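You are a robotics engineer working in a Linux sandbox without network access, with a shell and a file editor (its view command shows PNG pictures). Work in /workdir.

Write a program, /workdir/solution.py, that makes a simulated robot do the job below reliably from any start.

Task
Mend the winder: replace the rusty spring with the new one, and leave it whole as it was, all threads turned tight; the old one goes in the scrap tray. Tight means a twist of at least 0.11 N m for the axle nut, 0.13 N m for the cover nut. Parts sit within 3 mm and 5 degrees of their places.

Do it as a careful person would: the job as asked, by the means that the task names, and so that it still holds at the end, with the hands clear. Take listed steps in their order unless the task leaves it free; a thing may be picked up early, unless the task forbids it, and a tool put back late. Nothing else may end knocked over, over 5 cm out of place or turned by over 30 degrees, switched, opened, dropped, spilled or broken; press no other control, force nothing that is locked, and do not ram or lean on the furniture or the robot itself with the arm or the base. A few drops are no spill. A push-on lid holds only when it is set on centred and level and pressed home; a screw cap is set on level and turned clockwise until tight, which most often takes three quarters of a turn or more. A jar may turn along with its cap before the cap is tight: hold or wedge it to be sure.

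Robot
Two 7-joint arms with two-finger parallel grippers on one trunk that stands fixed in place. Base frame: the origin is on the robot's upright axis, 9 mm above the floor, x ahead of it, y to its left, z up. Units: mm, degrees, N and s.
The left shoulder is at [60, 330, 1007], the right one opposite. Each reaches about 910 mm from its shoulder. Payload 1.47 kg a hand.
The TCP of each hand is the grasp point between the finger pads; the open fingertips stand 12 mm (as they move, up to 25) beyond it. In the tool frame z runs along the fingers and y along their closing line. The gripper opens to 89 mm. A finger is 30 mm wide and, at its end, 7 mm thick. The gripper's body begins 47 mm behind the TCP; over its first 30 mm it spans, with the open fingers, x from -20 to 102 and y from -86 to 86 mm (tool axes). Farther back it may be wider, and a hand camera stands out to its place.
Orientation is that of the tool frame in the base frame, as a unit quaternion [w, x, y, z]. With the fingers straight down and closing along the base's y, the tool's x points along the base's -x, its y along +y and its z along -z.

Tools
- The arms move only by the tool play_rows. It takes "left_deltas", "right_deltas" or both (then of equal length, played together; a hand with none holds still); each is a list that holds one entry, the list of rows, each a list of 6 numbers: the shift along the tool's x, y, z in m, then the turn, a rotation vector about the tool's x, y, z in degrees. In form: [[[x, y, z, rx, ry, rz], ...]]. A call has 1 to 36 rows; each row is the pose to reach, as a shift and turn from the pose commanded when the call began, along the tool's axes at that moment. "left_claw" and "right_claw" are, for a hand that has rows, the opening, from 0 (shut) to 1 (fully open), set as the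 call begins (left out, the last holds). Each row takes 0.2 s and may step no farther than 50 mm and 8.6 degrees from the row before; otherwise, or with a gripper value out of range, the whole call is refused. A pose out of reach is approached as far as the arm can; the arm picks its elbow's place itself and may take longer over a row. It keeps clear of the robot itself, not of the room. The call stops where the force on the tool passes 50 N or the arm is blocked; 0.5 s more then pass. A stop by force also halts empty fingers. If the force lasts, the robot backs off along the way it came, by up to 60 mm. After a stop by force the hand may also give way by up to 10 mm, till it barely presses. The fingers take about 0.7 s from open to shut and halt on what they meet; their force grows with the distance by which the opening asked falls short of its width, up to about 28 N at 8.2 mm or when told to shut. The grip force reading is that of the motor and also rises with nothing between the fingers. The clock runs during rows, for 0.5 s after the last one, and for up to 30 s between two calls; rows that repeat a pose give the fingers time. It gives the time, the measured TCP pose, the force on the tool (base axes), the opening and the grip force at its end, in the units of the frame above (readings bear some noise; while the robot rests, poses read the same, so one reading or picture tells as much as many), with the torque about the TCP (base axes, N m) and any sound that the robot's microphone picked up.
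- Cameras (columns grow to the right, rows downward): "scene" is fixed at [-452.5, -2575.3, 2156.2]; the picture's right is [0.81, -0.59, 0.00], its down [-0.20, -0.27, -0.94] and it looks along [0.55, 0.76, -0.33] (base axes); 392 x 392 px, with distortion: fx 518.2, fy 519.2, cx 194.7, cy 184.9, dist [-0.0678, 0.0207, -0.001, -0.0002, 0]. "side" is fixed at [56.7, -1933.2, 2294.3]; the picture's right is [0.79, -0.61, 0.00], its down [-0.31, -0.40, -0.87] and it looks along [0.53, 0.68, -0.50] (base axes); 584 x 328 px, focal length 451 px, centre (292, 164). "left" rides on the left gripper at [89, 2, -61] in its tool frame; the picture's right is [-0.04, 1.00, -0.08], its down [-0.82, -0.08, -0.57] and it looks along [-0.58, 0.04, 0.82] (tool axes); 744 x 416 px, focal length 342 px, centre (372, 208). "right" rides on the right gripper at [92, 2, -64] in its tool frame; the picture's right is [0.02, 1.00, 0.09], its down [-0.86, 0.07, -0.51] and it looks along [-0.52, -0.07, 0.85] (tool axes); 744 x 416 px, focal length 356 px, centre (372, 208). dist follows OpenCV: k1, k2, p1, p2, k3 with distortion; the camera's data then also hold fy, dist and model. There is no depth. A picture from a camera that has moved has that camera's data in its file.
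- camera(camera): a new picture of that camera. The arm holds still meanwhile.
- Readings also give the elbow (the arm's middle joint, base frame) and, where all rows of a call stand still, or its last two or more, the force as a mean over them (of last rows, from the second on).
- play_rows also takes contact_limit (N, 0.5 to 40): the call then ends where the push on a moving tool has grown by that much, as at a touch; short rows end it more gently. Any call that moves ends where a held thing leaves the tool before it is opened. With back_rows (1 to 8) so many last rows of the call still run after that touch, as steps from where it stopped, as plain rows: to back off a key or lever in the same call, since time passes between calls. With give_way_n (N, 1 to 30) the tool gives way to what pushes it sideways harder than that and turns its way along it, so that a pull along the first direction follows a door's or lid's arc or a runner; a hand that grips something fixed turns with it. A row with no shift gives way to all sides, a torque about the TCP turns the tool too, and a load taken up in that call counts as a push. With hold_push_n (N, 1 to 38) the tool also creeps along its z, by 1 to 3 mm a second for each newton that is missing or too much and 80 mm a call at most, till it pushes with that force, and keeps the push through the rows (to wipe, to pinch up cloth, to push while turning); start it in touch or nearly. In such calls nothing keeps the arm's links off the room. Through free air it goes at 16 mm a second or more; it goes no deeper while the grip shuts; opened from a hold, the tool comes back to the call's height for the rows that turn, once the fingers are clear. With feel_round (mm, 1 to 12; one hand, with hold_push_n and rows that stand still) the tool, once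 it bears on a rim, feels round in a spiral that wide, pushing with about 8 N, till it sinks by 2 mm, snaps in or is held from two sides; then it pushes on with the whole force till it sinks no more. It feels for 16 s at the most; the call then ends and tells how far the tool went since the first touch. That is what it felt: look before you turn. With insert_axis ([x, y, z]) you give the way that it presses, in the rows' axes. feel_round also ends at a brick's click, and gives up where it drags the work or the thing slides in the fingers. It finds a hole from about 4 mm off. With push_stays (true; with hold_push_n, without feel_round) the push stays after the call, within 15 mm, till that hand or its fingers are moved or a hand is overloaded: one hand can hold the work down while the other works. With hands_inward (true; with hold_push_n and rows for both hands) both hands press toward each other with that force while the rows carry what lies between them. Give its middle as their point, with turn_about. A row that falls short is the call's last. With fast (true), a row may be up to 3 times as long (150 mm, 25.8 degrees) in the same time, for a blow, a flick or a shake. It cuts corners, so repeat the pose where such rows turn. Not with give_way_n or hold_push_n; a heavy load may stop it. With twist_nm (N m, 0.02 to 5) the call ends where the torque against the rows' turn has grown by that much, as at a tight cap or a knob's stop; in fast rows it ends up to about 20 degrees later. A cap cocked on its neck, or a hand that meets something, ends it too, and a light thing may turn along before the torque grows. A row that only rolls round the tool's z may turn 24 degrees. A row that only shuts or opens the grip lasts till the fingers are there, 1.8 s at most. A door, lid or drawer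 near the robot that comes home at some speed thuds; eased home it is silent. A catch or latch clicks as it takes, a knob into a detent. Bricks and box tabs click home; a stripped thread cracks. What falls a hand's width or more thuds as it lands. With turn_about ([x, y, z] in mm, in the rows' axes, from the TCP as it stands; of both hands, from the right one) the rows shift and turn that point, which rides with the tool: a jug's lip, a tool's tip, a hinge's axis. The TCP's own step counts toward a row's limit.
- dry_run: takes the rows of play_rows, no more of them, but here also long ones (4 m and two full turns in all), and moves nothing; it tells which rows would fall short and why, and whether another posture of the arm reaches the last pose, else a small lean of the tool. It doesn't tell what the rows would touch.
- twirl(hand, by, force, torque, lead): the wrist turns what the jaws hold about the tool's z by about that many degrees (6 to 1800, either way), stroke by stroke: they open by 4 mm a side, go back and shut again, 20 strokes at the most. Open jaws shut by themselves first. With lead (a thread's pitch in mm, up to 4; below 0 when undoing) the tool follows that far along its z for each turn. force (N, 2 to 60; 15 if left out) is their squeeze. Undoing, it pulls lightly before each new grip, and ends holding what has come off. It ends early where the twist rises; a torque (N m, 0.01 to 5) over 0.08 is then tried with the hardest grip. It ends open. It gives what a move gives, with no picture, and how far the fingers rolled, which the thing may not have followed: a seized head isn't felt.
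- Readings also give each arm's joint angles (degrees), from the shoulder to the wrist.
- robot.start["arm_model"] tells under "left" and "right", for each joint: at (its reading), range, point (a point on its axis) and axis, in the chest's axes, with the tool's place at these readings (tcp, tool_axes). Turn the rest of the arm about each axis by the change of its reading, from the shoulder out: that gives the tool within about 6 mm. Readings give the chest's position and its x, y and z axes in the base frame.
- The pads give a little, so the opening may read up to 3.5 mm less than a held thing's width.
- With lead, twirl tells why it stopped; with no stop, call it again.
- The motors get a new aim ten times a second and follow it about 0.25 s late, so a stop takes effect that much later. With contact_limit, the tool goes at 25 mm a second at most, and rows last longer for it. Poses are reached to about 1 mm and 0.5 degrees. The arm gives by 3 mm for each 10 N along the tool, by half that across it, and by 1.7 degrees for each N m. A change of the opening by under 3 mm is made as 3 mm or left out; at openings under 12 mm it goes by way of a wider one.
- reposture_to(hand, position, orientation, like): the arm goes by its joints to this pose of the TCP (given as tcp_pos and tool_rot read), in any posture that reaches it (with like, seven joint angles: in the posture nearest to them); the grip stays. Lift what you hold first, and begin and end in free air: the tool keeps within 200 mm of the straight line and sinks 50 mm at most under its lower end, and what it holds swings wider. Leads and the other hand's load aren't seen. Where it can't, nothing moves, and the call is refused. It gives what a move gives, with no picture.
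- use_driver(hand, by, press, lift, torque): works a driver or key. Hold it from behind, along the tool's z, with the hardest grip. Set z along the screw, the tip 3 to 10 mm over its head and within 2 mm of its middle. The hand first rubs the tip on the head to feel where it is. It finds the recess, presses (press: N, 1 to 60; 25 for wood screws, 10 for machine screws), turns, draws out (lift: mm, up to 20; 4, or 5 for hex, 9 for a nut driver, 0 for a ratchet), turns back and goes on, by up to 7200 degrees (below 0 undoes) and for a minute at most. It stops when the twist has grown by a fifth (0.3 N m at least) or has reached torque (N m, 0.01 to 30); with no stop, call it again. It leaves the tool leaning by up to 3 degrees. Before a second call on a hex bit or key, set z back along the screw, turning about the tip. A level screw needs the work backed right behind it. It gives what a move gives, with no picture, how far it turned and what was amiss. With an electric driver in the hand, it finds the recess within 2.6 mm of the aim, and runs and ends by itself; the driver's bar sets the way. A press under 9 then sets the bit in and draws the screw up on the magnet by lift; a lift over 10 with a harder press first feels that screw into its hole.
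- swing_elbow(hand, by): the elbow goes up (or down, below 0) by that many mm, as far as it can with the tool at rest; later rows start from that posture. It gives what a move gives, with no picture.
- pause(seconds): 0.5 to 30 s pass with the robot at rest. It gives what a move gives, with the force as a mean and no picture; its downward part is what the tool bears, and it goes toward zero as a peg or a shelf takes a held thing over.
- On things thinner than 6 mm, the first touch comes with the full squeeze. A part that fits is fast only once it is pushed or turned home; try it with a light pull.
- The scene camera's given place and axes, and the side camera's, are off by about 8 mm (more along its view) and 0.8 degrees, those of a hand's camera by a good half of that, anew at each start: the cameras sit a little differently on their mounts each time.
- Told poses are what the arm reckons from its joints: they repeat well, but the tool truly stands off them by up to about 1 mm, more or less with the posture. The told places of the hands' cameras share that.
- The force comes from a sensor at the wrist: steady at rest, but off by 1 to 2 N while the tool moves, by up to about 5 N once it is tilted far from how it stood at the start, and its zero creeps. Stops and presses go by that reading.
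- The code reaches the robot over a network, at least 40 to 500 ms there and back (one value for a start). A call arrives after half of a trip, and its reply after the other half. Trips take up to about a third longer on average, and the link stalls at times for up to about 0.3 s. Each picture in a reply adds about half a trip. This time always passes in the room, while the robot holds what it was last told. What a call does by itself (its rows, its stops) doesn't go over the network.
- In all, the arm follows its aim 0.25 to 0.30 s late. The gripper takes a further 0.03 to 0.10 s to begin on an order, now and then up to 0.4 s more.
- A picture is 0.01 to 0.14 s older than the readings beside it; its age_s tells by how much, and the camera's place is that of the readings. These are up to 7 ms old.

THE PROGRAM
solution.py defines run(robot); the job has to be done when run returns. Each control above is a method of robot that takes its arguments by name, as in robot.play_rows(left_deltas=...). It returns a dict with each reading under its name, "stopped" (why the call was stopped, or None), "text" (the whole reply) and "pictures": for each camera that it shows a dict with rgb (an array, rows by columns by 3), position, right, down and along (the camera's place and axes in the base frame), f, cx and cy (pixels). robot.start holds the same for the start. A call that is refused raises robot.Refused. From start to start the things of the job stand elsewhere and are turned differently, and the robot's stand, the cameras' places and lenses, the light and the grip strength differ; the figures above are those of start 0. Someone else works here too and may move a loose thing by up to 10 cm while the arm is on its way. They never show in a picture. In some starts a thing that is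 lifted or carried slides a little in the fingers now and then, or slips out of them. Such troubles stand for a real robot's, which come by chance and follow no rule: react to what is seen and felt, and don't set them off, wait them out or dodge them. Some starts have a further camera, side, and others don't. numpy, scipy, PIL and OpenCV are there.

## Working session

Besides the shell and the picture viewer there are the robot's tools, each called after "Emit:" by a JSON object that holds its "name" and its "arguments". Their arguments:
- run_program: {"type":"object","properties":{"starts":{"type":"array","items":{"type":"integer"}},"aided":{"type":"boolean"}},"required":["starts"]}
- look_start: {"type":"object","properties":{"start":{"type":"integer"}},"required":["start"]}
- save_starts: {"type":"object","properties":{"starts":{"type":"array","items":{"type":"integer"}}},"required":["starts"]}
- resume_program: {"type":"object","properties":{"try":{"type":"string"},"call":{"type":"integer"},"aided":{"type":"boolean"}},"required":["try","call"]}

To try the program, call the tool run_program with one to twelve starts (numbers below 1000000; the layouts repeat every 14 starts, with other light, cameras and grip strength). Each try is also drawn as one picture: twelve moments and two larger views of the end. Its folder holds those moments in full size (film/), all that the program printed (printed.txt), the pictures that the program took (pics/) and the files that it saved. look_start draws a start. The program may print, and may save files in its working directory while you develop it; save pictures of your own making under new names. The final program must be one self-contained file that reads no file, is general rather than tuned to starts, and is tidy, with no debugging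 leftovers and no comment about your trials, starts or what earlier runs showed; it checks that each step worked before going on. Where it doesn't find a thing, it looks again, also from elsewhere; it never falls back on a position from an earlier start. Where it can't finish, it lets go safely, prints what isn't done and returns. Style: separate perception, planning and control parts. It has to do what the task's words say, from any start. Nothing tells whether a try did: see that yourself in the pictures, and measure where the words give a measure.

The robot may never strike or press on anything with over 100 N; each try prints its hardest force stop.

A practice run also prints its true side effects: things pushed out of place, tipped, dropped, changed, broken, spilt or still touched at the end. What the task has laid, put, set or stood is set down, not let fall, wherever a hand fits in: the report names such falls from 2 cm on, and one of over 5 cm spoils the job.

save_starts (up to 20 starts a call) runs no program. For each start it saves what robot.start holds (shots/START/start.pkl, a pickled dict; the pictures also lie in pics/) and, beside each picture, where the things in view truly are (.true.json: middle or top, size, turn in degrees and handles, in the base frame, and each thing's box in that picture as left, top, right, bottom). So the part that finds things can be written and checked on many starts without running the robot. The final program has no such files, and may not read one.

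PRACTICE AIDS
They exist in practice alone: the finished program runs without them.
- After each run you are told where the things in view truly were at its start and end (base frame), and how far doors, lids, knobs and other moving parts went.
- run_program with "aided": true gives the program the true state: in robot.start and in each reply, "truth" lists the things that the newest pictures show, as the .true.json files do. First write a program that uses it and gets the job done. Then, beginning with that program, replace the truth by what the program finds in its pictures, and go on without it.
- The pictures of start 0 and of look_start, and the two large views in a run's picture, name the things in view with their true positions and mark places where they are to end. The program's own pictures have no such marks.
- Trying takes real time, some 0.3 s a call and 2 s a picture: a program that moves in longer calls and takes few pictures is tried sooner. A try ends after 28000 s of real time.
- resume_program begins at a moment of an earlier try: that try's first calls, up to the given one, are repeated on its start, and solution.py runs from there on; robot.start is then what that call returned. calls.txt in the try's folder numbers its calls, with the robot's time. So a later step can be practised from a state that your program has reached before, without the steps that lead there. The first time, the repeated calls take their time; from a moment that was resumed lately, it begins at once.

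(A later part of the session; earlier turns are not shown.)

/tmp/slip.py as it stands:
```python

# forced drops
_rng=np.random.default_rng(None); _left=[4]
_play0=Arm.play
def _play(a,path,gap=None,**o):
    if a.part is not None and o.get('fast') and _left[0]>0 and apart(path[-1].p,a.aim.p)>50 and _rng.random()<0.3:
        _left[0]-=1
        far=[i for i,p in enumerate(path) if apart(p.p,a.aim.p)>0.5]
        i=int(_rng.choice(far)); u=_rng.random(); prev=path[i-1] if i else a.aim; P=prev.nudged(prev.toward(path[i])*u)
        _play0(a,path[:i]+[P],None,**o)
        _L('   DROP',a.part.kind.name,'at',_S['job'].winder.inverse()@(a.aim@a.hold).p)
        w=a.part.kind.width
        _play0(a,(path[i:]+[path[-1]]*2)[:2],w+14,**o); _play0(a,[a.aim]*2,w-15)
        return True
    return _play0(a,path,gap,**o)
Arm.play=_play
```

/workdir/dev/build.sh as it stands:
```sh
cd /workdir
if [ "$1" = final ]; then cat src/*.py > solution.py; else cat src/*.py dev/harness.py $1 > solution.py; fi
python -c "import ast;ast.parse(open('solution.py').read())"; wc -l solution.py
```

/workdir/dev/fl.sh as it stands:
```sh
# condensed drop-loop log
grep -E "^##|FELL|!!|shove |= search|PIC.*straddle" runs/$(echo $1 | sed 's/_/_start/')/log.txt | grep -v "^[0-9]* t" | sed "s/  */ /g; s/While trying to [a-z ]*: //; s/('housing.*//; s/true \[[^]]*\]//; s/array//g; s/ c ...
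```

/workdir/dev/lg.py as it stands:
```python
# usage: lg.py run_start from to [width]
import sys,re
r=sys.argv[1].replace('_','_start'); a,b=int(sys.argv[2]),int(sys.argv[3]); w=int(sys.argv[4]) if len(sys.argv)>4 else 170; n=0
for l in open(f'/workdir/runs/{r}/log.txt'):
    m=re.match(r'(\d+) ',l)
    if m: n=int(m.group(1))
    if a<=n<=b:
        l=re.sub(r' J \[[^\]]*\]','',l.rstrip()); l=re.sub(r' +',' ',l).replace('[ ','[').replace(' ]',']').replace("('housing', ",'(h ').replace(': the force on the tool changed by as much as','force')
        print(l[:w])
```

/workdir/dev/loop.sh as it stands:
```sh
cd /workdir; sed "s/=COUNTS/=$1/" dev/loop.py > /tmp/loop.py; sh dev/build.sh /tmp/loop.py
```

```bash
cd /workdir && sed -n 318,420p src/g_job.py && cat dev/loop.py && cat dev/slip.py
```

```text
    def pick(self, arm, part, yaw, tilt):
        self.straddle(arm, part, yaw, tilt)
        free_force = self.close_on(arm, part)
        self.take(arm, part)
        self.draw_up(arm, free_force)
        self.bumps = []
        if part.pose.p[2] == self.level:
            self.board.bare |= self.board.under(part.kind.solid(part.pose, 10))
        if part.pose.lean > 1:
            arm.move(arm.aim.at_height(max(self.clear_height(arm), arm.aim.p[2])))
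            arm.move(self.carry_pose(arm, (arm.aim @ arm.hold).p))

    def draw_up(self, arm, free_force):
        """Lifts the held part gently off its footing or its pin; one that is caught is left there."""
        part, start = arm.part, arm.aim.p
        held, seat = arm.aim @ arm.hold, self.seat(part)
        lift = max(10, (apart(held.p, seat.p) < 10) * (seat.p[2] + part.kind.entry + 3 - held.p[2]))
        for _ in range(3):
            stopped = arm.slide(start + UP * lift)
            caught = arm.force[2] < free_force[2] - (2.0 if part.kind.thread else 3.5)
            if caught or not stopped:
                break
        on_axle = lift > REEL.height
        if caught or stopped or (on_axle and self.lifts_housing(arm)):
            arm.slide(start, limit=8)
            if on_axle:
                arm.swing(held.p, 30, pace=8, twist_nm=JAM_TORQUE)  # loosens what wedges it
            part.pose, arm.part = held, None
            raise Mishap(f"the {part.kind.name} is caught")

    def lifts_housing(self, arm):
        """Whether the housing, which is too light to be felt, has come up with the held part."""
        view = arm.look().without(arm.part.kind.solid(arm.pose @ arm.hold))
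        return measure_winder(view, self.winder, False) is None

    @property
    def square_yaw(self):
        """The tool's yaw that closes the fingers along the winder's length."""
        return wrapped(self.winder.yaw + 90, 180)

    def obstacles(self, part):
        """Points on all that stands round a part."""
        return np.vstack([self.winder @ HOUSING_BULK, self.tray @ TRAY_RIM, *self.bumps]
                         + [other.pose @ other.kind.outline[:, :3] for other in self.parts if other is not part])

    def best_grip(self, arm, part, least_tilt=0):
        liked = self.square_yaw + (part.pose.yaw - self.winder.yaw if part is self.cover else 0)
        floor = self.level - BOARD_THICKNESS * (part.pose.p[2] < self.level - 5)
        return plan_grip(arm.reach, self.obstacles(part), floor, part.kind, part.pose, liked, least_tilt)

    def shove(self, part, plan):
        """Moves a part with the shut fingertips of the nearest arm that has a plan; tells whether one had."""
        for arm in sorted(self.arms, key=lambda one: apart(part.pose.p, one.reach.shoulder)):
            shove = plan(arm.reach, self.obstacles(part), part.kind, part.pose)
            if shove is not None:
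                self.go(arm, shove.start.at_height(max(self.clear_height(arm), shove.start.p[2] + 15)), 0)
                met = arm.slide(shove.start.p - UP * 5 * shove.on_top, gentle=9)
                self.avoid(arm)
                if not met:
                    arm.slide(shove.start.p + shove.way)
                elif shove.on_top and arm.pose.p[2] < shove.start.p[2] + 5:
                    arm.drag(shove.way)
                arm.slide(arm.aim.at_height(self.clear_height(arm)).p, limit=10)
                return True
        return False

    def lift_out(self, nut):
        """Takes a nut that lies on its side to a free spot; tells whether there was room to try."""
        arm = self.main
        pinch = plan_pinch(arm.reach, self.obstacles(nut), nut.kind, nut.pose)
        if pinch is None:
            return False
        above = pinch.tool.at_height(max(self.clear_height(arm), pinch.tool.p[2] + 25))
        self.go(arm, above, pinch.kind.width + PINCH_ROOM)
        met = arm.slide(pinch.tool.p, gentle=9)
        self.avoid(arm)
        if not met:
            lying = Part(pinch.kind, nut.seat, pinch.pose)
            free_force = self.close_on(arm, lying)
            self.take(arm, lying)
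            self.draw_up(arm, free_force)
            self.park(arm)
            nut.pose, self.bumps = lying.pose, []
        return True

    def help_up(self, nut):
        """Takes the next step toward standing a lying nut up; that is done best away from the winder."""
        if self.is_over_housing(nut, 25) and self.lift_out(nut):
            return
        if self.is_beside_reel(nut):
            self.dig_out(nut)
        else:
            self.shove(nut, plan_righting)

    def pick_loose(self, part, arms, least_tilt=0):
        """Picks a loose part up with whichever of the arms takes it best; returns that arm."""
        if part.kind.drums and part.pose.lean > TOPPLED:
            self.help_up(part)
            raise Mishap(f"the {part.kind.name} lay on its side")
        grips = {arm: self.best_grip(arm, part, least_tilt) for arm in arms}
        able = [arm for arm in arms if grips[arm] is not None]
        if not able:

# drop loop
_S['tmax']=2000; _S['pmax']=260
_rng=np.random.default_rng(); _out=[]
_COUNTS=COUNTS
_quiet=print
def print(*a): _L('!!',*a)
def _drop(j,part):
    j.find(part)
    if j.is_seated(part): j.remove(part); j.find(part)
    if part.kind.on_head: j.tumble(part); raise Mishap('tumbled')
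    a=j.pick_loose(part,j.arms)
    if a is not j.main or a.aim.lean>8:
        j.park(a); j.find(part); a=j.pick_loose(part,[j.main])
    for _ in range(100):
        u=_rng.random()
        foot=j.winder@(MIDDLE+_rng.uniform(-130,130),0,0)+(_rng.uniform(-120,50),0,0) if u<.7 else j.seat(part).p
        goal=j.carry_pose(a,foot); goal=goal.at_height(j.clear_height(a))
        if a.reach.has(goal) and apart(goal.p,a.aim.p)>60: break
    a.move(a.aim.at_height(goal.p[2])); s=a.aim; ch=s.toward(goal); n=math.ceil(max(apart(goal.p,s.p)/30,math.sqrt(apart(goal.p,s.p)/4)))
    path=[s.nudged(ch*k) for k in (1-np.cos(np.linspace(0,math.pi,n+1)[1:]))/2]
    i=int(_rng.integers(0,n)); w=part.kind.width
    if i: a.play(path[:i],fast=True)
    a.play((path[i:]+[path[-1]]*2)[:2],w+14,fast=True); _L('   DROP',part.kind.name,'at',j.winder.inverse()@(a.aim@a.hold).p)
    part.pose=a.pose@a.hold; a.part=None; part.astray=True; _S['fresh']=part
_look1=Arm.look
def _look2(a):
    v=_look1(a); p=_S.pop('fresh',None)
    if p is not None:
        t=_true(p.kind.name,p.pose.p); _out.append('%s'%(t and t[1])); _L('   FELL',p.kind.name,t and t[1],t and _S['job'].winder.inverse()@t[0].p)
    return v
_look2.__code__=_look2.__code__.replace(co_name='_look'); Arm.look=_look2
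def _mend(j):
    j.attempt('survey',j.survey,())
    try:
        for part,n in zip(j.parts,_COUNTS):
            if not any(_COUNTS[j.parts.index(part):]): break
            if part is not j.new: j.attempt('take off '+part.kind.name,j.remove,(part,))
            if not n: continue
            _out.append('|'+part.kind.name[:4])
            try:
                for k in range(n): j.attempt('drop '+part.kind.name,lambda p:_drop(j,p),(part,))
                j.attempt('clear '+part.kind.name,j.remove,(part,))
            except Failure as f:
                _L('!! FAILURE',f); _out.append('FAIL(v%d)'%_S['pic']); j.bumps=[]
    finally: _print(' '.join(_out))
    return []
Job.mend=_mend

# forced drops
_rng=np.random.default_rng(SEED); _left=[COUNT]
_play0=Arm.play
def _play(a,path,gap=None,**o):
    if a.part is not None and o.get('fast') and _left[0]>0 and apart(path[-1].p,a.aim.p)>50 and _rng.random()<PROB:
        _left[0]-=1
        far=[i for i,p in enumerate(path) if apart(p.p,a.aim.p)>0.5]
        i=int(_rng.choice(far)); u=_rng.random(); prev=path[i-1] if i else a.aim; P=prev.nudged(prev.toward(path[i])*u)
        _play0(a,path[:i]+[P],None,**o)
        _L('   DROP',a.part.kind.name,'at',_S['job'].winder.inverse()@(a.aim@a.hold).p)
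        w=a.part.kind.width
        _play0(a,(path[i:]+[path[-1]]*2)[:2],w+14,**o); _play0(a,[a.aim]*2,w-15)
        return True
    return _play0(a,path,gap,**o)
Arm.play=_play
```

```bash
cd /workdir && sh dev/loop.sh "[2,0,0,5,0,0,0]"
```

```text
2142 solution.py
```

Emit:
{"name": "run_program", "arguments": {"starts": [0,1,2,3,5,7], "aided": true}}

```text
start 0: the program ran to its end; ended at 757 s after 383 calls; force stops 0; side effects: none; picture: runs/049_start0/film.png
truly, at the start (base frame, mm): new spring middle [815.0, -34.0, 742.0], turned -58.0 degrees; winder cover middle [734.0, 125.0, 773.0], turned -88.0 degrees; cover nut middle [691.0, 186.0, 781.0], turned -88.0 degrees; cover nut middle [776.0, 64.0, 781.0], turned 180.0 degrees; winder scrap top [733.0, -119.0, 740.0], turned 111.0 degrees; winder work board middle [694.0, 124.0, 733.0], turned -88.0 degrees; winder housing middle [734.0, 125.0, 761.0], turned -88.0 degrees; scrap tray middle [733.0, -119.0, 748.0], turned 111.0 degrees
truly, at the end (base frame, mm): new spring middle [815.0, -34.0, 742.0], turned -58.0 degrees; strap reel middle [607.0, 148.0, 749.0], turned -89.0 degrees; guide roller middle [705.0, 75.0, 752.0], turned -90.0 degrees; guide roller middle [737.0, 76.0, 752.0], turned -90.0 degrees; winder cover middle [735.0, 302.0, 757.0], turned -88.0 degrees; axle nut middle [640.0, 23.0, 741.0], turned -38.0 degrees; cover nut middle [574.0, -12.0, 742.0], turned -112.0 degrees; cover nut middle [600.0, 63.0, 742.0], turned 57.0 degrees; rusty spring middle [733.0, 148.0, 746.0], turned -89.0 degrees; winder scrap top [733.0, -119.0, 740.0], turned 111.0 degrees; winder work board middle [694.0, 124.0, 733.0], turned -88.0 degrees; winder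 housing middle [734.0, 126.0, 761.0], turned -88.0 degrees; scrap tray middle [733.0, -119.0, 748.0], turned 111.0 degrees; shutter winder leaflet middle [1007.0, 113.0, 853.0], turned -89.0 degrees
|cove 0 0 |axle 0 68 0 0 49

start 1: the program ran to its end; ended at 1121 s after 620 calls; force stops 0; side effects: none; picture: runs/049_start1/film.png
truly, at the start (base frame, mm): new spring middle [654.0, -69.0, 758.0], turned -44.0 degrees; winder cover middle [730.0, 93.0, 789.0], turned -88.0 degrees; cover nut middle [687.0, 154.0, 797.0], turned -88.0 degrees; cover nut middle [773.0, 33.0, 797.0], turned -88.0 degrees; winder scrap top [719.0, -176.0, 756.0], turned -83.0 degrees; scrap tray middle [719.0, -176.0, 764.0], turned -83.0 degrees; winder work board middle [690.0, 92.0, 749.0], turned -88.0 degrees; winder housing middle [730.0, 93.0, 777.0], turned -88.0 degrees
truly, at the end (base frame, mm): new spring middle [654.0, -69.0, 758.0], turned -44.0 degrees; strap reel middle [605.0, 114.0, 765.0], turned -92.0 degrees; guide roller middle [702.0, 42.0, 768.0], turned -105.0 degrees; guide roller middle [734.0, 43.0, 768.0], turned -90.0 degrees; winder cover middle [731.0, 270.0, 773.0], turned -88.0 degrees; axle nut middle [692.0, 60.0, 761.0], turned 105.0 degrees; cover nut middle [636.0, -9.0, 758.0], turned -35.0 degrees; rusty spring middle [730.0, 115.0, 762.0], turned -89.0 degrees; winder scrap top [719.0, -176.0, 756.0], turned -83.0 degrees; winder housing middle [731.0, 93.0, 777.0], turned -88.0 degrees; winder work board middle [691.0, 92.0, 749.0], turned -88.0 degrees; scrap tray middle [719.0, -176.0, 764.0], turned -83.0 degrees; shutter winder leaflet middle [1001.0, 84.0, 869.0], turned -84.0 degrees
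|cove 180 FAIL(v58) |axle 0 180 0 FAIL(v131)

start 2: the program ran to its end; ended at 781 s after 342 calls; force stops 0; side effects: none; picture: runs/049_start2/film.png
truly, at the start (base frame, mm): new spring middle [705.0, -38.0, 753.0], turned 76.0 degrees; winder cover middle [726.0, 116.0, 785.0], turned -89.0 degrees; cover nut middle [683.0, 177.0, 792.0], turned -89.0 degrees; winder scrap top [705.0, -140.0, 751.0], turned 7.0 degrees; winder work board middle [685.0, 115.0, 744.0], turned -89.0 degrees; scrap tray middle [705.0, -140.0, 759.0], turned 7.0 degrees; winder housing middle [726.0, 116.0, 773.0], turned -89.0 degrees
truly, at the end (base frame, mm): new spring middle [705.0, -38.0, 753.0], turned 76.0 degrees; strap reel middle [725.0, 137.0, 776.0], turned -88.0 degrees; guide roller middle [697.0, 65.0, 763.0], turned -89.0 degrees; guide roller middle [729.0, 66.0, 763.0], turned -89.0 degrees; winder cover middle [726.0, 293.0, 769.0], turned -89.0 degrees; axle nut middle [633.0, 250.0, 753.0], turned -173.0 degrees; cover nut middle [628.0, 92.0, 753.0], turned -63.0 degrees; cover nut middle [638.0, -40.0, 753.0], turned 35.0 degrees; winder scrap top [705.0, -140.0, 751.0], turned 7.0 degrees; winder work board middle [685.0, 115.0, 744.0], turned -89.0 degrees; winder housing middle [726.0, 115.0, 773.0], turned -89.0 degrees; scrap tray middle [705.0, -140.0, 759.0], turned 7.0 degrees; shutter winder leaflet middle [1026.0, 94.0, 865.0], turned -78.0 degrees
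|cove 180 0 |axle 68 0 0 0 0

start 3: the program ran to its end; ended at 452 s after 264 calls; force stops 0; side effects: none; picture: runs/049_start3/film.png
truly, at the start (base frame, mm): new spring middle [640.0, 1.0, 759.0], turned 97.0 degrees; winder cover middle [736.0, 146.0, 791.0], turned -92.0 degrees; cover nut middle [697.0, 209.0, 799.0], turned 32.0 degrees; winder scrap top [819.0, -114.0, 757.0], turned 152.0 degrees; winder work board middle [696.0, 147.0, 750.0], turned -92.0 degrees; winder housing middle [736.0, 145.0, 778.0], turned -92.0 degrees; scrap tray middle [819.0, -114.0, 765.0], turned 152.0 degrees
truly, at the end (base frame, mm): new spring middle [640.0, 1.0, 759.0], turned 97.0 degrees; strap reel middle [736.0, 168.0, 782.0], turned -92.0 degrees; guide roller middle [703.0, 97.0, 769.0], turned -92.0 degrees; guide roller middle [735.0, 96.0, 769.0], turned -92.0 degrees; winder cover middle [752.0, 323.0, 774.0], turned -93.0 degrees; axle nut middle [574.0, 81.0, 758.0], turned -108.0 degrees; cover nut middle [611.0, 255.0, 759.0], turned -169.0 degrees; cover nut middle [624.0, 71.0, 759.0], turned 50.0 degrees; winder scrap top [819.0, -114.0, 757.0], turned 152.0 degrees; winder work board middle [696.0, 147.0, 750.0], turned -92.0 degrees; winder housing middle [735.0, 146.0, 778.0], turned -92.0 degrees; scrap tray middle [819.0, -114.0, 765.0], turned 152.0 degrees; shutter winder leaflet middle [1000.0, 130.0, 870.0], turned -92.0 degrees
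|cove 0 0 |axle 0 0 0 0 0

start 5: the program ran to its end; ended at 1012 s after 486 calls; force stops 0; side effects: none; picture: runs/049_start5/film.png
truly, at the start (base frame, mm): new spring middle [610.0, 52.0, 757.0], turned 119.0 degrees; winder cover middle [730.0, 124.0, 788.0], turned -86.0 degrees; cover nut middle [685.0, 183.0, 796.0], turned -86.0 degrees; cover nut middle [775.0, 65.0, 797.0], turned -151.0 degrees; winder scrap top [750.0, -109.0, 755.0], turned 134.0 degrees; scrap tray middle [750.0, -109.0, 763.0], turned 134.0 degrees; winder work board middle [690.0, 121.0, 748.0], turned -86.0 degrees; winder housing middle [730.0, 124.0, 776.0], turned -86.0 degrees
truly, at the end (base frame, mm): new spring middle [610.0, 52.0, 757.0], turned 119.0 degrees; strap reel middle [728.0, 145.0, 780.0], turned -86.0 degrees; guide roller middle [703.0, 71.0, 767.0], turned -87.0 degrees; guide roller middle [735.0, 74.0, 767.0], turned -87.0 degrees; winder cover middle [730.0, 306.0, 772.0], turned -85.0 degrees; axle nut middle [776.0, 216.0, 756.0], turned -134.0 degrees; cover nut middle [612.0, 116.0, 757.0], turned 93.0 degrees; winder scrap top [750.0, -109.0, 755.0], turned 134.0 degrees; winder housing middle [730.0, 123.0, 776.0], turned -86.0 degrees; winder work board middle [690.0, 121.0, 748.0], turned -86.0 degrees; scrap tray middle [750.0, -109.0, 763.0], turned 134.0 degrees; shutter winder leaflet middle [1037.0, 41.0, 868.0], turned -90.0 degrees
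|cove 180 0 |axle 0 0 23 0 128

start 7: the program ran to its end; ended at 652 s after 329 calls; force stops 0; side effects: none; picture: runs/049_start7/film.png
truly, at the start (base frame, mm): new spring middle [725.0, -86.0, 748.0], turned 164.0 degrees; winder cover middle [708.0, 66.0, 779.0], turned -83.0 degrees; cover nut middle [660.0, 122.0, 788.0], turned -34.0 degrees; cover nut middle [756.0, 9.0, 787.0], turned -83.0 degrees; winder scrap top [752.0, -179.0, 746.0], turned 12.0 degrees; scrap tray middle [752.0, -179.0, 754.0], turned 12.0 degrees; winder work board middle [669.0, 61.0, 739.0], turned -83.0 degrees; winder housing middle [708.0, 66.0, 767.0], turned -83.0 degrees
truly, at the end (base frame, mm): new spring middle [725.0, -86.0, 748.0], turned 164.0 degrees; strap reel middle [705.0, 87.0, 771.0], turned -84.0 degrees; guide roller middle [684.0, 12.0, 758.0], turned -84.0 degrees; guide roller middle [716.0, 16.0, 758.0], turned -84.0 degrees; winder cover middle [693.0, 242.0, 763.0], turned -88.0 degrees; axle nut middle [626.0, -4.0, 747.0], turned 14.0 degrees; cover nut middle [581.0, -93.0, 748.0], turned 144.0 degrees; cover nut middle [592.0, 174.0, 748.0], turned -100.0 degrees; winder scrap top [752.0, -179.0, 746.0], turned 12.0 degrees; winder work board middle [669.0, 61.0, 739.0], turned -83.0 degrees; winder housing middle [708.0, 65.0, 767.0], turned -83.0 degrees; scrap tray middle [752.0, -179.0, 754.0], turned 12.0 degrees; shutter winder leaflet middle [1015.0, 3.0, 859.0], turned -77.0 degrees
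|cove 0 90 |axle 0 0 0 180 0
```

```bash
cd /workdir && sh dev/fl.sh 049_1 900
```

```text
## 0 survey call 0 ;
## 1 take off cover nut call 17 ;22 PIC v009 str ;
## 2 drop cover nut call 60 ;64 PIC v011 str ;
## 3 drop cover nut call 72 ; FELL cover nut 180 [-54.1 -63.6 1.8] ; = search cover nut [663.9 167.7 749.4] y0.0 l0.0  y-126 tilt 180 ERR [-0.1 0.7 -2.6] ; shove plan_freeing (([660.4, 171.2, 787.2]), 'y-135 l0', ([-7.8, 29. , 0. ])) ;!! the fingers had no room round the cover nut. ; = search cover nut [663.9 167.3 747.2] y0.0 l0.0  y-126 tilt 180 ERR [-0.1 0.3 -4.8] ; shove plan_freeing None ; shove plan_freeing None ;85 PIC v016 str ;!! the cover nut is not to be seen where it was. ; = search cover nut [663.8 167.3 748.1] y0.0 l0.0  y-126 tilt 180 ERR [-0.2 0.3 -3.9] ; shove plan_freeing None ; shove plan_freeing None ;93 PIC v019 str ;!! a finger met something beside the cover nut. ; = search cover nut [663.7 167. 745.8] y0.0 l0.0  y-126 tilt 180 ERR [-0.3 0. -6.2] ; shove plan_freeing None ; shove plan_freeing None ;103 PIC v022 str ;!! the cover nut is not to be seen where it was. ;
## 4 take off cover nut call 213 ;217 PIC v060 str ;
## 5 take off cover call 288 ;292 PIC v062 str ;
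## 6 take off axle nut call 301 ;305 PIC v064 str ;
## 7 drop axle nut call 336 ;340 PIC v066 str ;
## 8 drop axle nut call 347 ; FELL axle nut 0 [89.1 -132.2 0.7] ; = search axle nut [600.7 22. 750.6] y0.0 l0.0  y17 tilt 0 ERR [0.7 -0. -0.9] ;353 PIC v069 str ;
## 9 drop axle nut call 361 ; FELL axle nut 180 [54.3 -28.1 4.7] ;(none x1)  = search^ axle nut [702.8 59.9 753.5] y0.1 l0.0  y16 tilt 180 ERR [-0.2 -0.1 -2. ] ; shove plan_freeing None ; shove plan_freeing None ;
## 10 take off the reel call 365 ;369 PIC v073 str ;
## 11 take off the axle nut call 379 ; shove plan_freeing (([705.3, 64.2, 789.3]), 'y-30 l0', ([10.6, 10.6, 0. ])) ;!! the fingers had no room round the axle nut. ; = search^ axle nut [713.3 69.6 753.3] y0.0 l0.0  y16 tilt 180 ERR [0.3 -0.4 -2.2] ;392 PIC v078 str ;!! the axle nut lay in the housing. ; = search^ axle nut [609.9 29.8 750. ] y0.0 l0.0  y17 tilt 180 ERR [0.9 -0.2 -1.5] ;407 PIC v081 str ;!! tumbled. ; = search axle nut [573.5 -100.3 747.5] y-9.0 l0.0  y117 tilt 0 ERR [-0.5 -0.3 -4. ] ;425 PIC v084 str ;
## 12 drop axle nut call 433 ; FELL axle nut 0 [54.3 -38.4 3.9] ; = search axle nut [692.8 59.4 753.2] y0.1 l0.0  y105 tilt 0 ERR [-0.2 0.4 -2.3] ; shove plan_freeing (([704.7, 61.4, 788.9]), 'y-15 l0', ([43.5, 11.6, 0. ])) ;!! the fingers had no room round the axle nut. ; = search axle nut [693.1 59.5 754.3] y0.1 l0.0  y105 tilt 0 ERR [0.1 0.5 -1.2] ; shove plan_freeing None ; shove plan_freeing None ;446 PIC v089 str ;!! the fingers missed the axle nut. ; = search axle nut [693. 59.4 753.9] y0.0 l0.0  y105 tilt 0 ERR [-0. -0.6 -1.6] ; shove plan_freeing None ; shove plan_freeing None ;458 PIC v092 str ;!! the fingers missed the axle nut. ; = search axle nut [693. 59.6 754.1] y0.0 l0.0  y105 tilt 0 ERR [0. -0.4 -1.4] ; shove plan_freeing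 None ; shove plan_freeing None ;470 PIC v095 str ;!! the fingers missed the axle nut. ; = search axle nut [692.9 59.8 754.6] y0.0 l0.0  y105 tilt 0 ERR
```

```bash
cd /workdir && python dev/lg.py 049_1 72 135 200; ls runs/049_start1 | head -30
```

```text
72 t133 L _drop<<lambda><_mend [681.2 156.8 839.5] y1.8 l0.0 g33.5 F [0. 0.1 -0.2] Tz0.00
 DROP cover nut at [-43.8 -46.9 62.7]
## 3 drop cover nut call 72 t 133.4 cpu 2
73 t135 L move<go<view_of [633.6 180.9 913.6] y-15.6 l20.0 g88.7 F [0.3 -0.6 0.4] Tz0.02
74 PIC v012 view_of<find<_drop (h [730.0, 93.0, 777.0], -88.0, 0)
 FELL cover nut 180 [-54.1 -63.6 1.8]
75 t137 L move<go<view_of [630.6 251.2 913.4] y-9.0 l19.9 g88.7 F [0.4 -0.3 -0.3] Tz0.02
76 PIC v013 view_of<find<_drop (h [730.0, 93.0, 777.0], -88.0, 0)
 = search cover nut [663.9 167.7 749.4] y0.0 l0.0 true [664. 167. 752.] y-126 tilt 180 ERR [-0.1 0.7 -2.6]
 grip L 54 y-48 t0 room-1.0
 grip R 98 y-18 t45 room-1.1
 shove plan_freeing (array([660.4, 171.2, 787.2]), 'y-135 l0', array([-7.8, 29. , 0.]))
77 t142 L move<go<shove [660.4 171.1 843.3] y-134.9 l0.3 g0.0 F [0.1 0.1 0.2] Tz0.00
78 t144 L slide<shove<pick_loose [660.9 170.8 804.9] y-134.8 l0.3 g0.0 F [-0.3 -0.1 -0.1] Tz0.00 STOP 10 force was asked; the comma
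79 t146 L slide<shove<pick_loose [660.8 171.5 843.6] y-134.7 l0.3 g0.0 F [0.1 0.1 -0.1] Tz0.00
!! While trying to drop cover nut: the fingers had no room round the cover nut.
80 t150 L move<go<view_of [614.8 192.5 889.2] y-15.0 l20.0 g88.7 F [0.1 -0.3 -0.2] Tz0.02
81 PIC v014 view_of<find<_drop (h [731.0, 93.0, 777.0], -88.0, 0)
82 t151 L move<go<view_of [613.2 261.1 887.6] y-8.4 l20.0 g88.7 F [0.1 -0.3 -0.1] Tz0.02
83 PIC v015 view_of<find<_drop (h [731.0, 93.0, 777.0], -88.0, 0)
 = search cover nut [663.9 167.3 747.2] y0.0 l0.0 true [664. 167. 752.] y-126 tilt 180 ERR [-0.1 0.3 -4.8]
 grip L 57 y-48 t0 room-1.2
 grip R 99 y-18 t45 room-1.2
 shove plan_freeing None
 shove plan_freeing None
84 t167 L move<go<straddle [664.4 167.1 824.5] y-48.2 l0.2 g28.8 F [0.4 0.1 0.] Tz0.00
85 PIC v016 straddle<pick<pick_loose (h [731.0, 93.0, 777.0], -88.0, 0)
 = spot10 z750 cover nut None true [664. 167. 752.] y-126 tilt 180
 = measure cover nut None true [664. 167. 752.] y-126 tilt 180
!! While trying to drop cover nut: the cover nut is not to be seen where it was.
86 t169 L grip<free_hand<_mend [664.1 167.2 824.2] y-48.2 l0.2 g37.5 F [0.1 -0. 0.] Tz0.01
87 t170 L slide<free_hand<_mend [664.1 167.3 843.9] y-48.2 l0.2 g37.5 F [0. 0. -0.4] Tz0.00
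88 t172 L move<go<view_of [615.3 191.9 888.7] y-15.2 l20.2 g88.7 F [0.2 -0.1 -0.4] Tz0.01
89 PIC v017 view_of<find<_drop (h [731.0, 93.0, 777.0], -88.0, 0)
90 t174 L move<go<view_of [613. 260.7 888.1] y-8.3 l19.8 g88.7 F [0.3 -0.4 -0.3] Tz0.02
91 PIC v018 view_of<find<_drop (h [731.0, 93.0, 777.0], -88.0, 0)
 = search cover nut [663.8 167.3 748.1] y0.0 l0.0 true [664. 167. 752.] y-126 tilt 180 ERR [-0.2 0.3 -3.9]
 grip L 57 y-48 t0 room-1.2
 grip R 98 y-18 t45 room-1.1
 shove plan_freeing None
 shove plan_freeing None
92 t190 L move<go<straddle [663.5 167.5 823.7] y-47.9 l0.1 g28.5 F [-0.3 0.1 0.2] Tz0.01
93 PIC v019 straddle<pick<pick_loose (h [731.0, 93.0, 777.0], -88.0, 0)
 = spot10 z750 cover nut None true [664. 167. 752.] y-126 tilt 180
 = measure cover nut None true [664. 167. 752.] y-126 tilt 180
94 t192 L move<straddle<pick [664.2 166.9 815.5] y-47.9 l0.1 g28.5 F [-0.4 0.1 0.2] Tz0.01
95 t193 L slide<straddle<pick [664.8 166.9 815.3] y-47.9 l0.1 g28.5 F [-0.3 -0.2 0.4] Tz0.00 STOP 2 force was asked; the comman
!! While trying to drop cover nut: a finger met something beside the cover nut.
96 t194 L grip<free_hand<_mend [663.9 167.3 815.5] y-48.4 l0.1 g37.5 F [-0.2 -0. 0.1] Tz0.00
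97 t196 L slide<free_hand<_mend [664.1 167.4 843.5] y-48.4 l0.1 g37.5 F [-0.1 0. -0.1] Tz0.00
98 t198 L move<go<view_of [614.6 191.8 888.6] y-15.4 l20.0 g88.7 F [0.3 -0.5 -0.3] Tz0.02
99 PIC v020 view_of<find<_drop (h [731.0, 93.0, 777.0], -88.0, 0)
100 t199 L move<go<view_of [613. 260.8 888.6] y-8.8 l20.0 g88.7 F [-0.1 -0.3 -0.5] Tz0.02
101 PIC v021 view_of<find<_drop (h [731.0, 93.0, 777.0], -88.0, 0)
 = search cover nut [663.7 167. 745.8] y0.0 l0.0 true [664. 167. 752.] y-126 tilt 180 ERR [-0.3 0. -6.2]
 grip L 63 y-18 t0 room-1.8
 grip R 100 y-18 t40 room-1.6
 shove plan_freeing None
 shove plan_freeing None
102 t203 L move<go<straddle [663.8 167.2 823.5] y-17.9 l0.2 g28.8 F [-0.3 0. 0.3] Tz0.00
103 PIC v022 straddle<pick<pick_loose (h [731.0, 93.0, 777.0], -88.0, 0)
 = spot10 z750 cover nut None true [664. 167. 752.] y-126 tilt 180
 = measure cover nut None true [664. 167. 752.] y-126 tilt 180
!! While trying to drop cover nut: the cover nut is not to be seen where it was.
104 t205 L grip<free_hand<_mend [663.5 166.9 823.6] y-17.9 l0.2 g38.1 F [-0.3 -0.1 -0.1] Tz0.00
105 t206 L slide<free_hand<_mend [663.7 166.9 843.5] y-17.9 l0.2 g38.1 F [-0.2 0. 0.] Tz-0.01
106 t208 L move<go<view_of [614.9 190.9 888.3] y-15.3 l20.1 g88.7 F [-0.1 -0.6 -0.3] Tz0.03
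107 PIC v023 view_of<find<_drop (h [731.0, 93.0, 777.0], -88.0, 0)
108 t210 L move<go<view_of [612.7 260.6 888.4] y-8.3 l20.0 g88.7 F [0. -0.5 -0.4] Tz0.03
109 PIC v024 view_of<find<_drop (h [731.0, 93.0, 777.0], -88.0, 0)
 = search cover nut [664. 167.4 748.] y0.0 l0.0 true [664. 167. 752.] y-126 tilt 180 ERR [-0. 0.4 -4.]
 grip L 68 y-18 t0 room-2.1
 grip R 103 y-18 t40 room-1.8
 shove plan_freeing None
 shove plan_freeing None
110 t214 L move<go<straddle [664. 167.1 823.9] y-18.2 l0.2 g28.8 F [0.1 0.1 0.2] Tz0.01
111 PIC v025 straddle<pick<pick_loose (h [731.0, 93.0, 777.0], -88.0, 0)
 = spot10 z750 cover nut None true [664. 167. 752.] y-126 tilt 180
 = measure cover nut None true [664. 167. 752.] y-126 tilt 180
112 t215 L move<straddle<pick [664.2 167.4 815.7] y-18.2 l0.2 g28.8 F [-0.2 -0.2 0.2] Tz0.01
113 t218 L slide<straddle<pick [664.5 167.4 785.6] y-18.2 l0.2 g28.5 F [-0.5 0.1 0.7] Tz0.00 STOP 8 force was asked; the comman
!! While trying to drop cover nut: a finger met something beside the cover nut.
114 t219 L grip<free_hand<_mend [664.5 167.4 785.6] y-18.2 l0.2 g37.5 F [-0.2 -0. 0.1] Tz0.00
115 t222 L slide<free_hand<_mend [664. 167.6 843.9] y-18.2 l0.2 g37.5 F [-0.1 -0.1 -0.2] Tz0.00
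116 t224 L move<go<view_of [614.8 191. 888.3] y-15.1 l19.7 g88.7 F [0. -0.4 -0.5] Tz0.02
117 PIC v026 view_of<find<_drop (h [731.0, 93.0, 777.0], -88.0, 0)
118 t226 L move<go<view_of [612.8 260.4 888.6] y-8.2 l19.7 g88.7 F [0.1 -0.3 -0.4] Tz0.02
119 PIC v027 view_of<find<_drop (h [731.0, 93.0, 777.0], -88.0, 0)
 = search cover nut [663.9 167.2 747.3] y0.0 l0.0 true [664. 167. 752.] y-126 tilt 180 ERR [-0.1 0.2 -4.7]
 grip L 94 y-18 t0 room-3.6
 grip R 112 y12 t45 room-2.1
 shove plan_freeing None
 shove plan_freeing None
120 t229 L move<go<straddle [663.6 167. 823.5] y-18.1 l0.2 g28.8 F [-0.3 0.2 -0.2] Tz0.00
121 PIC v028 straddle<pick<pick_loose (h [731.0, 93.0, 777.0], -88.0, 0)
 = spot10 z750 cover nut None true [664. 167. 752.] y-126 tilt 180
 = measure cover nut None true [664. 167. 752.] y-126 tilt 180
!! While trying to drop cover nut: the cover nut is not to be seen where it was.
122 t231 L grip<free_hand<_mend [663.6 166.7 823.7] y-18.1 l0.3 g38.1 F [-0.2 0. -0.] Tz0.00
123 t232 L slide<free_hand<_mend [663.5 167. 843.6] y-18.1 l0.3 g38.1 F [-0.5 0.1 0.] Tz0.00
124 t234 L move<go<view_of [614.9 191. 888.9] y-15.1 l20.0 g88.7 F [-0.1 -0.4 -0.4] Tz0.02
125 PIC v029 view_of<find<_drop (h [731.0, 93.0, 777.0], -88.0, 0)
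126 t236 L move<go<view_of [613.3 260.4 888.8] y-8.7 l19.7 g88.7 F [0. -0.5 -0.2] Tz0.03
127 PIC v030 view_of<find<_drop (h [731.0, 93.0, 777.0], -88.0, 0)
 = search cover nut [664. 167.3 747.9] y0.0 l0.0 true [664. 167. 752.] y-126 tilt 180 ERR [0. 0.3 -4.1]
 grip L 98 y-8 t0 room-3.8
 grip R 111 y2 t25 room-3.3
 shove plan_freeing None
 shove plan_freeing None
128 t240 L move<go<straddle [664. 167.3 823.8] y-8.1 l0.2 g28.8 F [-0.5 0.1 0.1] Tz0.00
129 PIC v031 straddle<pick<pick_loose (h [731.0, 93.0, 777.0], -88.0, 0)
 = spot10 z750 cover nut None true [664. 167. 752.] y-126 tilt 180
 = measure cover nut None true [664. 167. 752.] y-126 tilt 180
130 t241 L move<straddle<pick [664.4 167. 815.9] y-8.1 l0.2 g28.8 F [-0.3 0. -0.2] Tz0.00
131 t242 L slide<straddle<pick [664.5 167.1 815.4] y-8.1 l0.2 g28.8 F [-0.5 0.1 0.5] Tz0.00 STOP 2 force was asked; the comman
!! While trying to drop cover nut: a finger met something beside the cover nut.
132 t243 L grip<free_hand<_mend [664.5 167.1 815.4] y-8.1 l0.2 g37.5 F [-0.3 -0.1 0.1] Tz0.00
133 t245 L slide<free_hand<_mend [664.8 166.7 843.8] y-8.1 l0.3 g38.1 F [-0.3 0. -0.1] Tz0.00
134 t247 L move<go<view_of [615.2 190.9 888.7] y-15.0 l19.8 g88.3 F [0. -0.4 -0.1] Tz0.02
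135 PIC v032 view_of<find<_drop (h [731.0, 93.0, 777.0], -88.0, 0)
calls.txt
film
film.png
log.txt
pics
printed.txt
solution.py
state00.pkl
state01.pkl
state02.pkl
state03.pkl
state04.pkl
state05.pkl
state06.pkl
state07.pkl
state08.pkl
state09.pkl
state10.pkl
state11.pkl
state12.pkl
v001.pkl
v002.pkl
v003.pkl
v004.pkl
v005.pkl
v006.pkl
v007.pkl
v008.pkl
v009.pkl
v010.pkl
```

```bash
cd /workdir && cat src/d_find.py
```

```text
MOUNT_SPREAD = (3, 3, 5, 0.3, 0.3, 0.3)


def mount_from_fingers(view):
    """How far the camera sits off its told place, by the look of the open fingers."""
    outline = finger_outline(view.gap)
    for start in sorted(itertools.product((0, -5, 5), (0, -5, 5), (0, -8, 8)), key=np.linalg.norm):
        start = np.array([*start, 0, 0, 0], float)
        x, support, visible = fit_edges(lambda by: [(view.remounted(start + by), outline, view.tool)],
                                        MOUNT_SPREAD, (20, 12, 8, 5, 3, 2))
        if support > 0.85 and visible > 0.5:
            return start + x
    return None


def mount_from_cover(views, mount, cover):
    """Refines the camera's place and the cover's together, over views from several sides."""
    masked = [view.without_fingers() for view in views]

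    def scene(by):
        fingers = [(view.remounted(mount + by[:6]), finger_outline(view.gap), view.tool) for view in views]
        return fingers + [(view.remounted(mount + by[:6]), COVER_TOP, cover.nudged(by[6:])) for view in masked]

    x, support, _ = fit_edges(scene, (1, 1, 1, 0.3, 0.3, 0.3, 3, 3, 3, 0, 0, 2), (5, 3, 2, 2))
    return mount + x[:6], Sighting(cover.nudged(x[6:]), support, 1.0)


def tints(colours):
    """Redness, blueness and lightness, as logarithms."""
    red, green, blue = np.moveaxis(2 * np.log(np.maximum(colours, 20)), -1, 0)
    return np.stack([red - green, blue - green, green], axis=-1)


def board_tint(view):
    """The tint of the wooden board in this view: that of its most orange large part."""
    seen = tints(view.image[::4, ::4]).reshape(-1, 3)
    warm = seen[(seen[:, 0] > 0) & (seen[:, 0] < 0.5) & (seen[:, 1] < -0.1) & (seen[:, 2] > 9.6)]
    if len(warm) < 100:
        return np.median(seen, axis=0)
    depth = warm[:, 0] - warm[:, 1]
    return np.median(warm[depth > np.percentile(depth, 90) - 0.2], axis=0)


class TopView:
    """A view redrawn as from straight above, true to scale at the height of its centre.

    Its tints are taken against the board's, which undoes the camera's colour cast.
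    """

    def __init__(self, view, centre, span, cell):
        steps = np.arange(-round(span / cell), round(span / cell) + 1) * cell
        x, y = np.meshgrid(steps, steps)
        self.points = np.stack([x, y, 0 * x], axis=-1) + centre
        self.cell = cell
        pixels = view.project(self.points)
        self.seen = view.shows(pixels)
        self.colours = view.colours(pixels)
        self.tints = tints(self.colours) - board_tint(view)

    def boxes(self, mask, least_area):
        """The middle, length, width and heading of the box round each patch of a mask."""
        mask = cv2.morphologyEx((mask & self.seen).astype(np.uint8), cv2.MORPH_OPEN, np.ones((3, 3), np.uint8))
        for contour in cv2.findContours(mask, cv2.RETR_EXTERNAL, cv2.CHAIN_APPROX_SIMPLE)[0]:
            if cv2.contourArea(contour) * self.cell ** 2 > least_area:
                (x, y), (a, b), angle = cv2.minAreaRect(contour)
                middle = self.points[0, 0] + np.array([x, y, 0]) * self.cell
                yield middle, max(a, b) * self.cell, min(a, b) * self.cell, angle + (0 if a > b else 90)


def best_of(sightings, support, visible, near=None):
    """The pose of the best sighting that is good enough, or None; one that is near a given point counts for more."""

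    def merit(one):
        return one.support - (0 if near is None else min(0.25, 0.05 * apart(one.pose.p, near)))

    good = [one for one in sightings if one.support > support and one.visible > visible]
    return max(good, key=merit).pose if good else None


def spot_cover(view):
    """The pose of the cover, wherever it lies in the view; its size gives its height."""
    depth = 250.0
    top = TopView(view, view.on_level(view.centre, view.camera.p[2] - depth), 420, 1.5)
    red, blue, light = np.moveaxis(top.tints, -1, 0)
    sightings = []
    for least_light in (0.15, 0.0):
        for middle, length, width, yaw in top.boxes((red > -0.32) & (blue > 0.11) & (light > least_light), 2500):
            if 1.15 < length / width < 1.65:
                middle = view.camera.p + (middle - view.camera.p) * 258 / (length + width)
                for turn in (0, 180):
                    guess = Pose.level(middle, yaw + turn) @ Pose((-MIDDLE, 0, -23))
                    sightings.append(fit_pose([view], COVER_TOP, guess, (8, 8, 15, 0, 0, 4), (14, 9, 6, 4, 2.5, 2)))
    return best_of(sightings, 0.7, 0.7)


def tray_mask(view):
    return (tints(view.image)[..., 0] - board_tint(view)[0] > TRAY_REDNESS) & (view.clear > 0)


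def shows_tray(view, pose):
    """Whether the tray, of which little may be seen, stands at this pose."""
    view = view.without_fingers()
    sighting = fit_silhouette(view, tray_mask(view), TRAY, pose)
    return sighting.support > 0.8 and apart(sighting.pose.p, pose.p) < 8


def spot_tray(view, level):
    """The pose of the red tray, which stands on the board, at the height level, or beside it."""
    view = view.without_fingers()
    red = tray_mask(view)
    top = TopView(view, view.on_level(view.centre, level + 20), 380, 1.5)
    boxes = [box for box in top.boxes(top.tints[..., 0] > TRAY_REDNESS, 2500) if box[1] < 150]
    for z, visible in ((level, 0.3), (level - BOARD_THICKNESS, 0.8)):
        pose = best_of([fit_silhouette(view, red, TRAY, Pose.level((*middle[:2], z), yaw + turn))
                        for middle, _, _, yaw in boxes for turn in (0, -30, 30)], 0.9, visible)
        if pose is not None:
            return pose
    return None


def round_marks(view, kind, near, span, others=(), slack=0.0):
    """Where the round face of a part that stands within span of near seems to be, as (score, point).

    others are the middles of the faces of other parts, which are passed over. slack is
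    the share by which the face may look larger, smaller or oval.
    """
    inner, outer, height = kind.face
    cell = 0.6 if span < 80 else 1.0
    top = TopView(view, near + UP * height, span + outer + 2, cell)
    cos, sin = np.moveaxis(grain(top.colours, 30 * cell ** 2), -1, 0) * top.seen

    steps = np.arange(-round(1.2 * outer / cell), round(1.2 * outer / cell) + 1) * cell
    x, y = np.meshgrid(steps, steps)
    radius, angle = np.hypot(x, y), np.arctan2(y, x)
    rims = sum(np.exp(-((radius - edge) / (0.7 + slack * edge)) ** 2) / math.sqrt(edge) for edge in (inner, outer))
    rims /= rims.sum()
    roundness = cv2.filter2D(cos, -1, rims * np.cos(2 * angle)) + cv2.filter2D(sin, -1, rims * np.sin(2 * angle))
    face = (radius > min(inner + 1, outer / 2)) & (radius < outer - 1)
    share = cv2.filter2D(top.seen.astype(np.float32), -1, face / face.sum())
    tint = cv2.filter2D(top.tints * top.seen[..., None], -1, face / face.sum()) / (share[..., None] + 1e-3)
    roundness *= ((tint > kind.tint[0]) & (tint < kind.tint[1])).all(2) & (apart(top.points, near) <= span)
    for other in others:
        roundness *= apart(top.points, view.on_level(view.project(other), near[2] + height)) > min(outer, 15)

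    marks = []
    while len(marks) < 5 and roundness.max() > 0.2 - 2 * slack:
        marks.append((roundness.max(), top.points[np.unravel_index(roundness.argmax(), roundness.shape)]))
        roundness *= apart(top.points, marks[-1][1]) > 2.5 + 5 * slack * outer
    return marks


def spot(view, kind, near, span, others=()):
    """The pose of a part that stands upright at about the height of near and within span of it, or None."""
    view = view.without_fingers()
    if kind is COVER:
        pose = spot_cover(view)
        return pose if pose is not None and np.linalg.norm(pose.p - near) <= span else None
    spread = (2, 2, 0 if kind.thread else 4, 0, 0, 0)  # a nut is too small for its size to tell its height
    return best_of([fit_pose([view], kind.outline, Pose(point - UP * kind.face[2]), spread, (4, 3, 2, 2))
                    for _, point in round_marks(view, kind, near, span, others)], 0.65, 0.6)


def measure(view, kind, guess):
    """The exact pose of a part whose height is known and whose place is nearly, or None."""
    view = view.without_fingers()
    if kind is COVER or guess.lean > 1:
        tip = 3 if guess.lean > 1 else 0
        spread = (3, 3, 1, tip, tip, 2 if kind is COVER else 0)
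        return best_of([fit_pose([view], kind.outline, guess, spread, (9, 6, 4, 2.5, 2))], 0.55, 0.4)
    pose = spot(view, kind, guess.p, 10)
    if pose is None:
        return None
    face = UP * kind.face[2]
    start = Pose(view.on_level(view.project(pose.p + face), guess.p[2] + face[2]) - face)
    return fit_pose([view], kind.outline, start, (1, 1, 0, 0, 0, 0), (3, 2, 2)).pose


def is_overturned(view, kind, guess):
    """Whether a close view shows a nut the other way up than its kind says."""
    view = view.without_fingers()

    def support(side):
        starts = [Pose(point - guess.axis * side.face[2], guess.R) for _, point in round_marks(view, side, guess.p, 10)]
        fits = [fit_pose([view], side.outline, start, (2, 2, 2, 3, 3, 0)) for start in [guess, *starts]]
        return max(fit.support for fit in fits) + 0.12 * side.on_head  # the collar's edge is faint

    return kind in OVERTURNED and support(OVERTURNED[kind]) > max(0.65, support(kind))


def triangulate(views, marks, level):
    """The places over the bench at which the rays of two views through their marks meet, the best first."""
    places = []
    for pair in sorted(itertools.product(*marks), key=lambda pair: -pair[0][0] - pair[1][0]):
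        rays = [point - view.camera.p for view, (_, point) in zip(views, pair)]
        across = [np.eye(3) - np.outer(ray, ray) / (ray @ ray) for ray in rays]
        place = np.linalg.lstsq(sum(across), sum(a @ view.camera.p for a, view in zip(across, views)), rcond=None)[0]
        miss = np.linalg.norm(across[0] @ (place - views[0].camera.p))
        if miss < 2 and -20 < place[2] - level < 95 and all(np.linalg.norm(place - other) > 5 for other in places):
            places.append(place)
    return places


def scan_toppled(views, kind, middle, span, step, bearings, leans):
    """The best match of a nut that lies with its middle within span of a point and its axis one of these ways."""
    steps = np.arange(-span, span + step / 2, step)
    places = middle + np.vstack(np.stack(np.meshgrid(steps, steps, steps[abs(steps) <= 16][::2]), axis=-1))
    matches = [GrainMatch(view, places) for view in views]
    count = np.sum([match.seen for match in matches], axis=0, dtype=np.float32)
    weights = (count >= 3) / (count + 0.6)
    best = Sighting(Pose(middle), 0.0, 0.0)
    for bearing, lean in itertools.product(bearings if weights.any() else (), leans):
        pose = Pose(middle, rotation(UP * bearing) @ rotation((0, lean, 0)))
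        scores = weights * sum(match.scores(kind.knurled_outline(pose.inverse() @ match.view.camera.p), pose)
                               for match in matches)
        if scores.max() > best.support:
            best = Sighting(Pose(places.reshape(-1, 3)[scores.argmax()], pose.R), scores.max(), 1.0)
    return best


def search_toppled(views, kind, near, others):
    """The pose of a nut that three or more views show on its side somewhere round near, or None.

    A bright nut mirrors what is round it, so its grooves tell more than its outline.
    """
    block = np.vstack([ring(13, 2), ring(13, -10)])[:, :3]
    views = [view.without_fingers().without(*[other + block for other in others]) for view in views]
    rough = max((scan_toppled(views, kind, near + shift, 30, 1, range(0, 360, 20), (60, 90, 120))
                 for shift in itertools.product((-60, 0, 60), (-60, 0, 60), (8, 39))), key=lambda one: one.support)
    bearings = [heading(rough.pose.axis) + flip + turn for flip in (0, 180) for turn in range(-12, 13, 6)]
    pose = best_of([scan_toppled(views, kind, rough.pose.p, 6, 0.5, bearings, range(54, 127, 12))], 0.27, 0)
    return pose and pose @ Pose(-UP * kind.height / 2)


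def search(views, kind, near, others, least_support):
    """The pose of a part that two views show somewhere round near, at any height and maybe askew, or None."""
    views = [view.without_fingers() for view in views]
    marks = [[mark for z in (0, 20, 42) for mark in round_marks(view, kind, near.p + UP * z, 190, others, 0.05)]
             for view in views]
    faces = triangulate(views, marks, near.p[2])

    def fits(tilts, turns, tip):
        spread = (3, 3, 6, tip, tip, 10 if kind is COVER else 0)
        reaches = (4, 3, 2, 2) if kind.thread else (12, 8, 6, 4, 2.5, 2)
        guesses = [Pose(face, rotation(tilt) @ rotation(UP * (near.yaw + turn)))
                   for face in faces[:4] for tilt in tilts for turn in turns]
        return [fit_pose(views, about_face, guess, spread, reaches) for guess in guesses]

    about_face = kind.outline - kind.face[2] * np.eye(11)[2]
    turns = (0, -15, 15, -30, 30) if kind is COVER else (0,)
    tilts = [rotation(UP * bearing) @ (tilt, 0, 0) for tilt in (14, 34) for bearing in range(tilt, 360, 60)]
    upright = fits([np.zeros(3)], turns, 0)
    askew = [] if best_of(upright, 0.88, 0.6) else fits(tilts, turns, 12)
    for sighting in askew:
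        sighting.support -= 0.05
    pose = best_of(upright + [one for one in askew if one.pose.lean < 50], least_support, 0.6)
    if pose is not None:
        return pose @ Pose(-UP * kind.face[2])
    return spot_cover(views[-1]) if kind is COVER else None


def search_all_ways(views, kind, near, others):
    """Looks for a part either way up and on its side, in the first view and those that follow it.

    Yields, look by look, the part's kind as it would lie and its pose or None.
    """
    kinds = [kind, OVERTURNED[kind]] if kind in OVERTURNED else [kind]
    for other, each in itertools.product(views[1:3], kinds):
        yield each, search([other, views[0]], each, near, others, max(0.62, 0.85 - 0.05 * len(views)))
    for each in kinds:
        if each.drums and len(views) >= 3:
            yield each, search_toppled(views[:4], each, near.p, others)


def measure_rise(view, kind, seat):
    """How high over its seat a part stands on its pin, or None. The view has to be a slanting one."""
    view = view.without_fingers()
    pose = best_of([fit_pose([view], kind.outline, seat.raised(z), (0.15, 0.15, 3, 0, 0, 0), (3, 2, 2))
                    for z in (0, 3, 6, 10)], 0.5, 0.5)
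    return None if pose is None else pose.p[2] - seat.p[2]


def measure_held(view, kind, expected):
    """The pose of the part between the fingers. It counts as having slid only where the view plainly says so."""
    view = view.without_fingers()
    spread = (1.5, 1.5, 1.5, 2, 2, 2) if kind is COVER else (1, 1, 0.5, 0, 0, 0)

    def fit(slide, tip, turn):
        closing = view.tool.R[:, 1]
        guess = expected.nudged(np.r_[np.cross(UP, closing) * slide, closing * tip + UP * turn])
        return fit_pose([view], kind.outline, guess, spread, (5, 3, 2, 2))

    turns = range(-15, 16, 3) if kind is COVER else (0,)
    return (best_of([fit(0, 0, 0)], 0.75 if kind is COVER else 0.5, 0.3)
            or best_of([fit(*by) for by in itertools.product((0, -3, 3, -6, 6), (0, -8, 8), turns)], 0.6, 0.3)
            or expected)


def measure_winder(view, winder, closed):
    """The winder's pose by its cover or by the rim of its open housing, or None."""
    view = view.without_fingers()
    lift = 16 if closed else 0
    guess = winder.raised(lift)
    outline = closed_outline(guess.inverse() @ view.camera.p) if closed else HOUSING_RIM

    def fit(x, y):
        return fit_pose([view], outline, guess.shifted((x, y, 0)), (2, 2, 0.3, 0, 0, 1.5))

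    shifts = itertools.product(range(-16, 17, 4), repeat=2)
    pose = best_of([fit(0, 0)], 0.75, 0.06) or best_of([fit(*shift) for shift in shifts], 0.55, 0.06, near=guess.p)
    return pose and pose.raised(-lift)


class BoardMap:
    """Where the board round the winder was bare when it was last seen, and where it ever was."""
    CELL, SPAN = 3.0, 420

    def __init__(self, view, centre):
        self.centre = centre
        self.points = TopView(view, centre, self.SPAN, self.CELL).points
        self.bare = np.zeros(self.points.shape[:2], bool)
        self.wood = self.bare.copy()
        self.update(view)

    def update(self, view):
        top = TopView(view.without_fingers(3), self.centre, self.SPAN, self.CELL)
        red, blue, light = np.moveaxis(top.tints, -1, 0)
        wood = ((abs(red) < 0.1) & (abs(blue) < 0.13) & (light > -0.45)).astype(np.uint8)
        steep = top.seen & (apart(self.points, view.camera.p) < 1.2 * (view.camera.p[2] - self.centre[2]))
        self.bare[steep] = cv2.medianBlur(wood, 3)[steep] > 0
        self.wood |= self.bare

    def under(self, *solids):
        """The cells under convex solids."""
        covered = np.zeros(self.bare.shape, np.uint8)
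        for solid in solids:
            cells = np.round((solid - self.points[0, 0])[:, :2] / self.CELL).astype(np.int32)
            cv2.fillConvexPoly(covered, cv2.convexHull(cells), 1)
        return covered > 0
```

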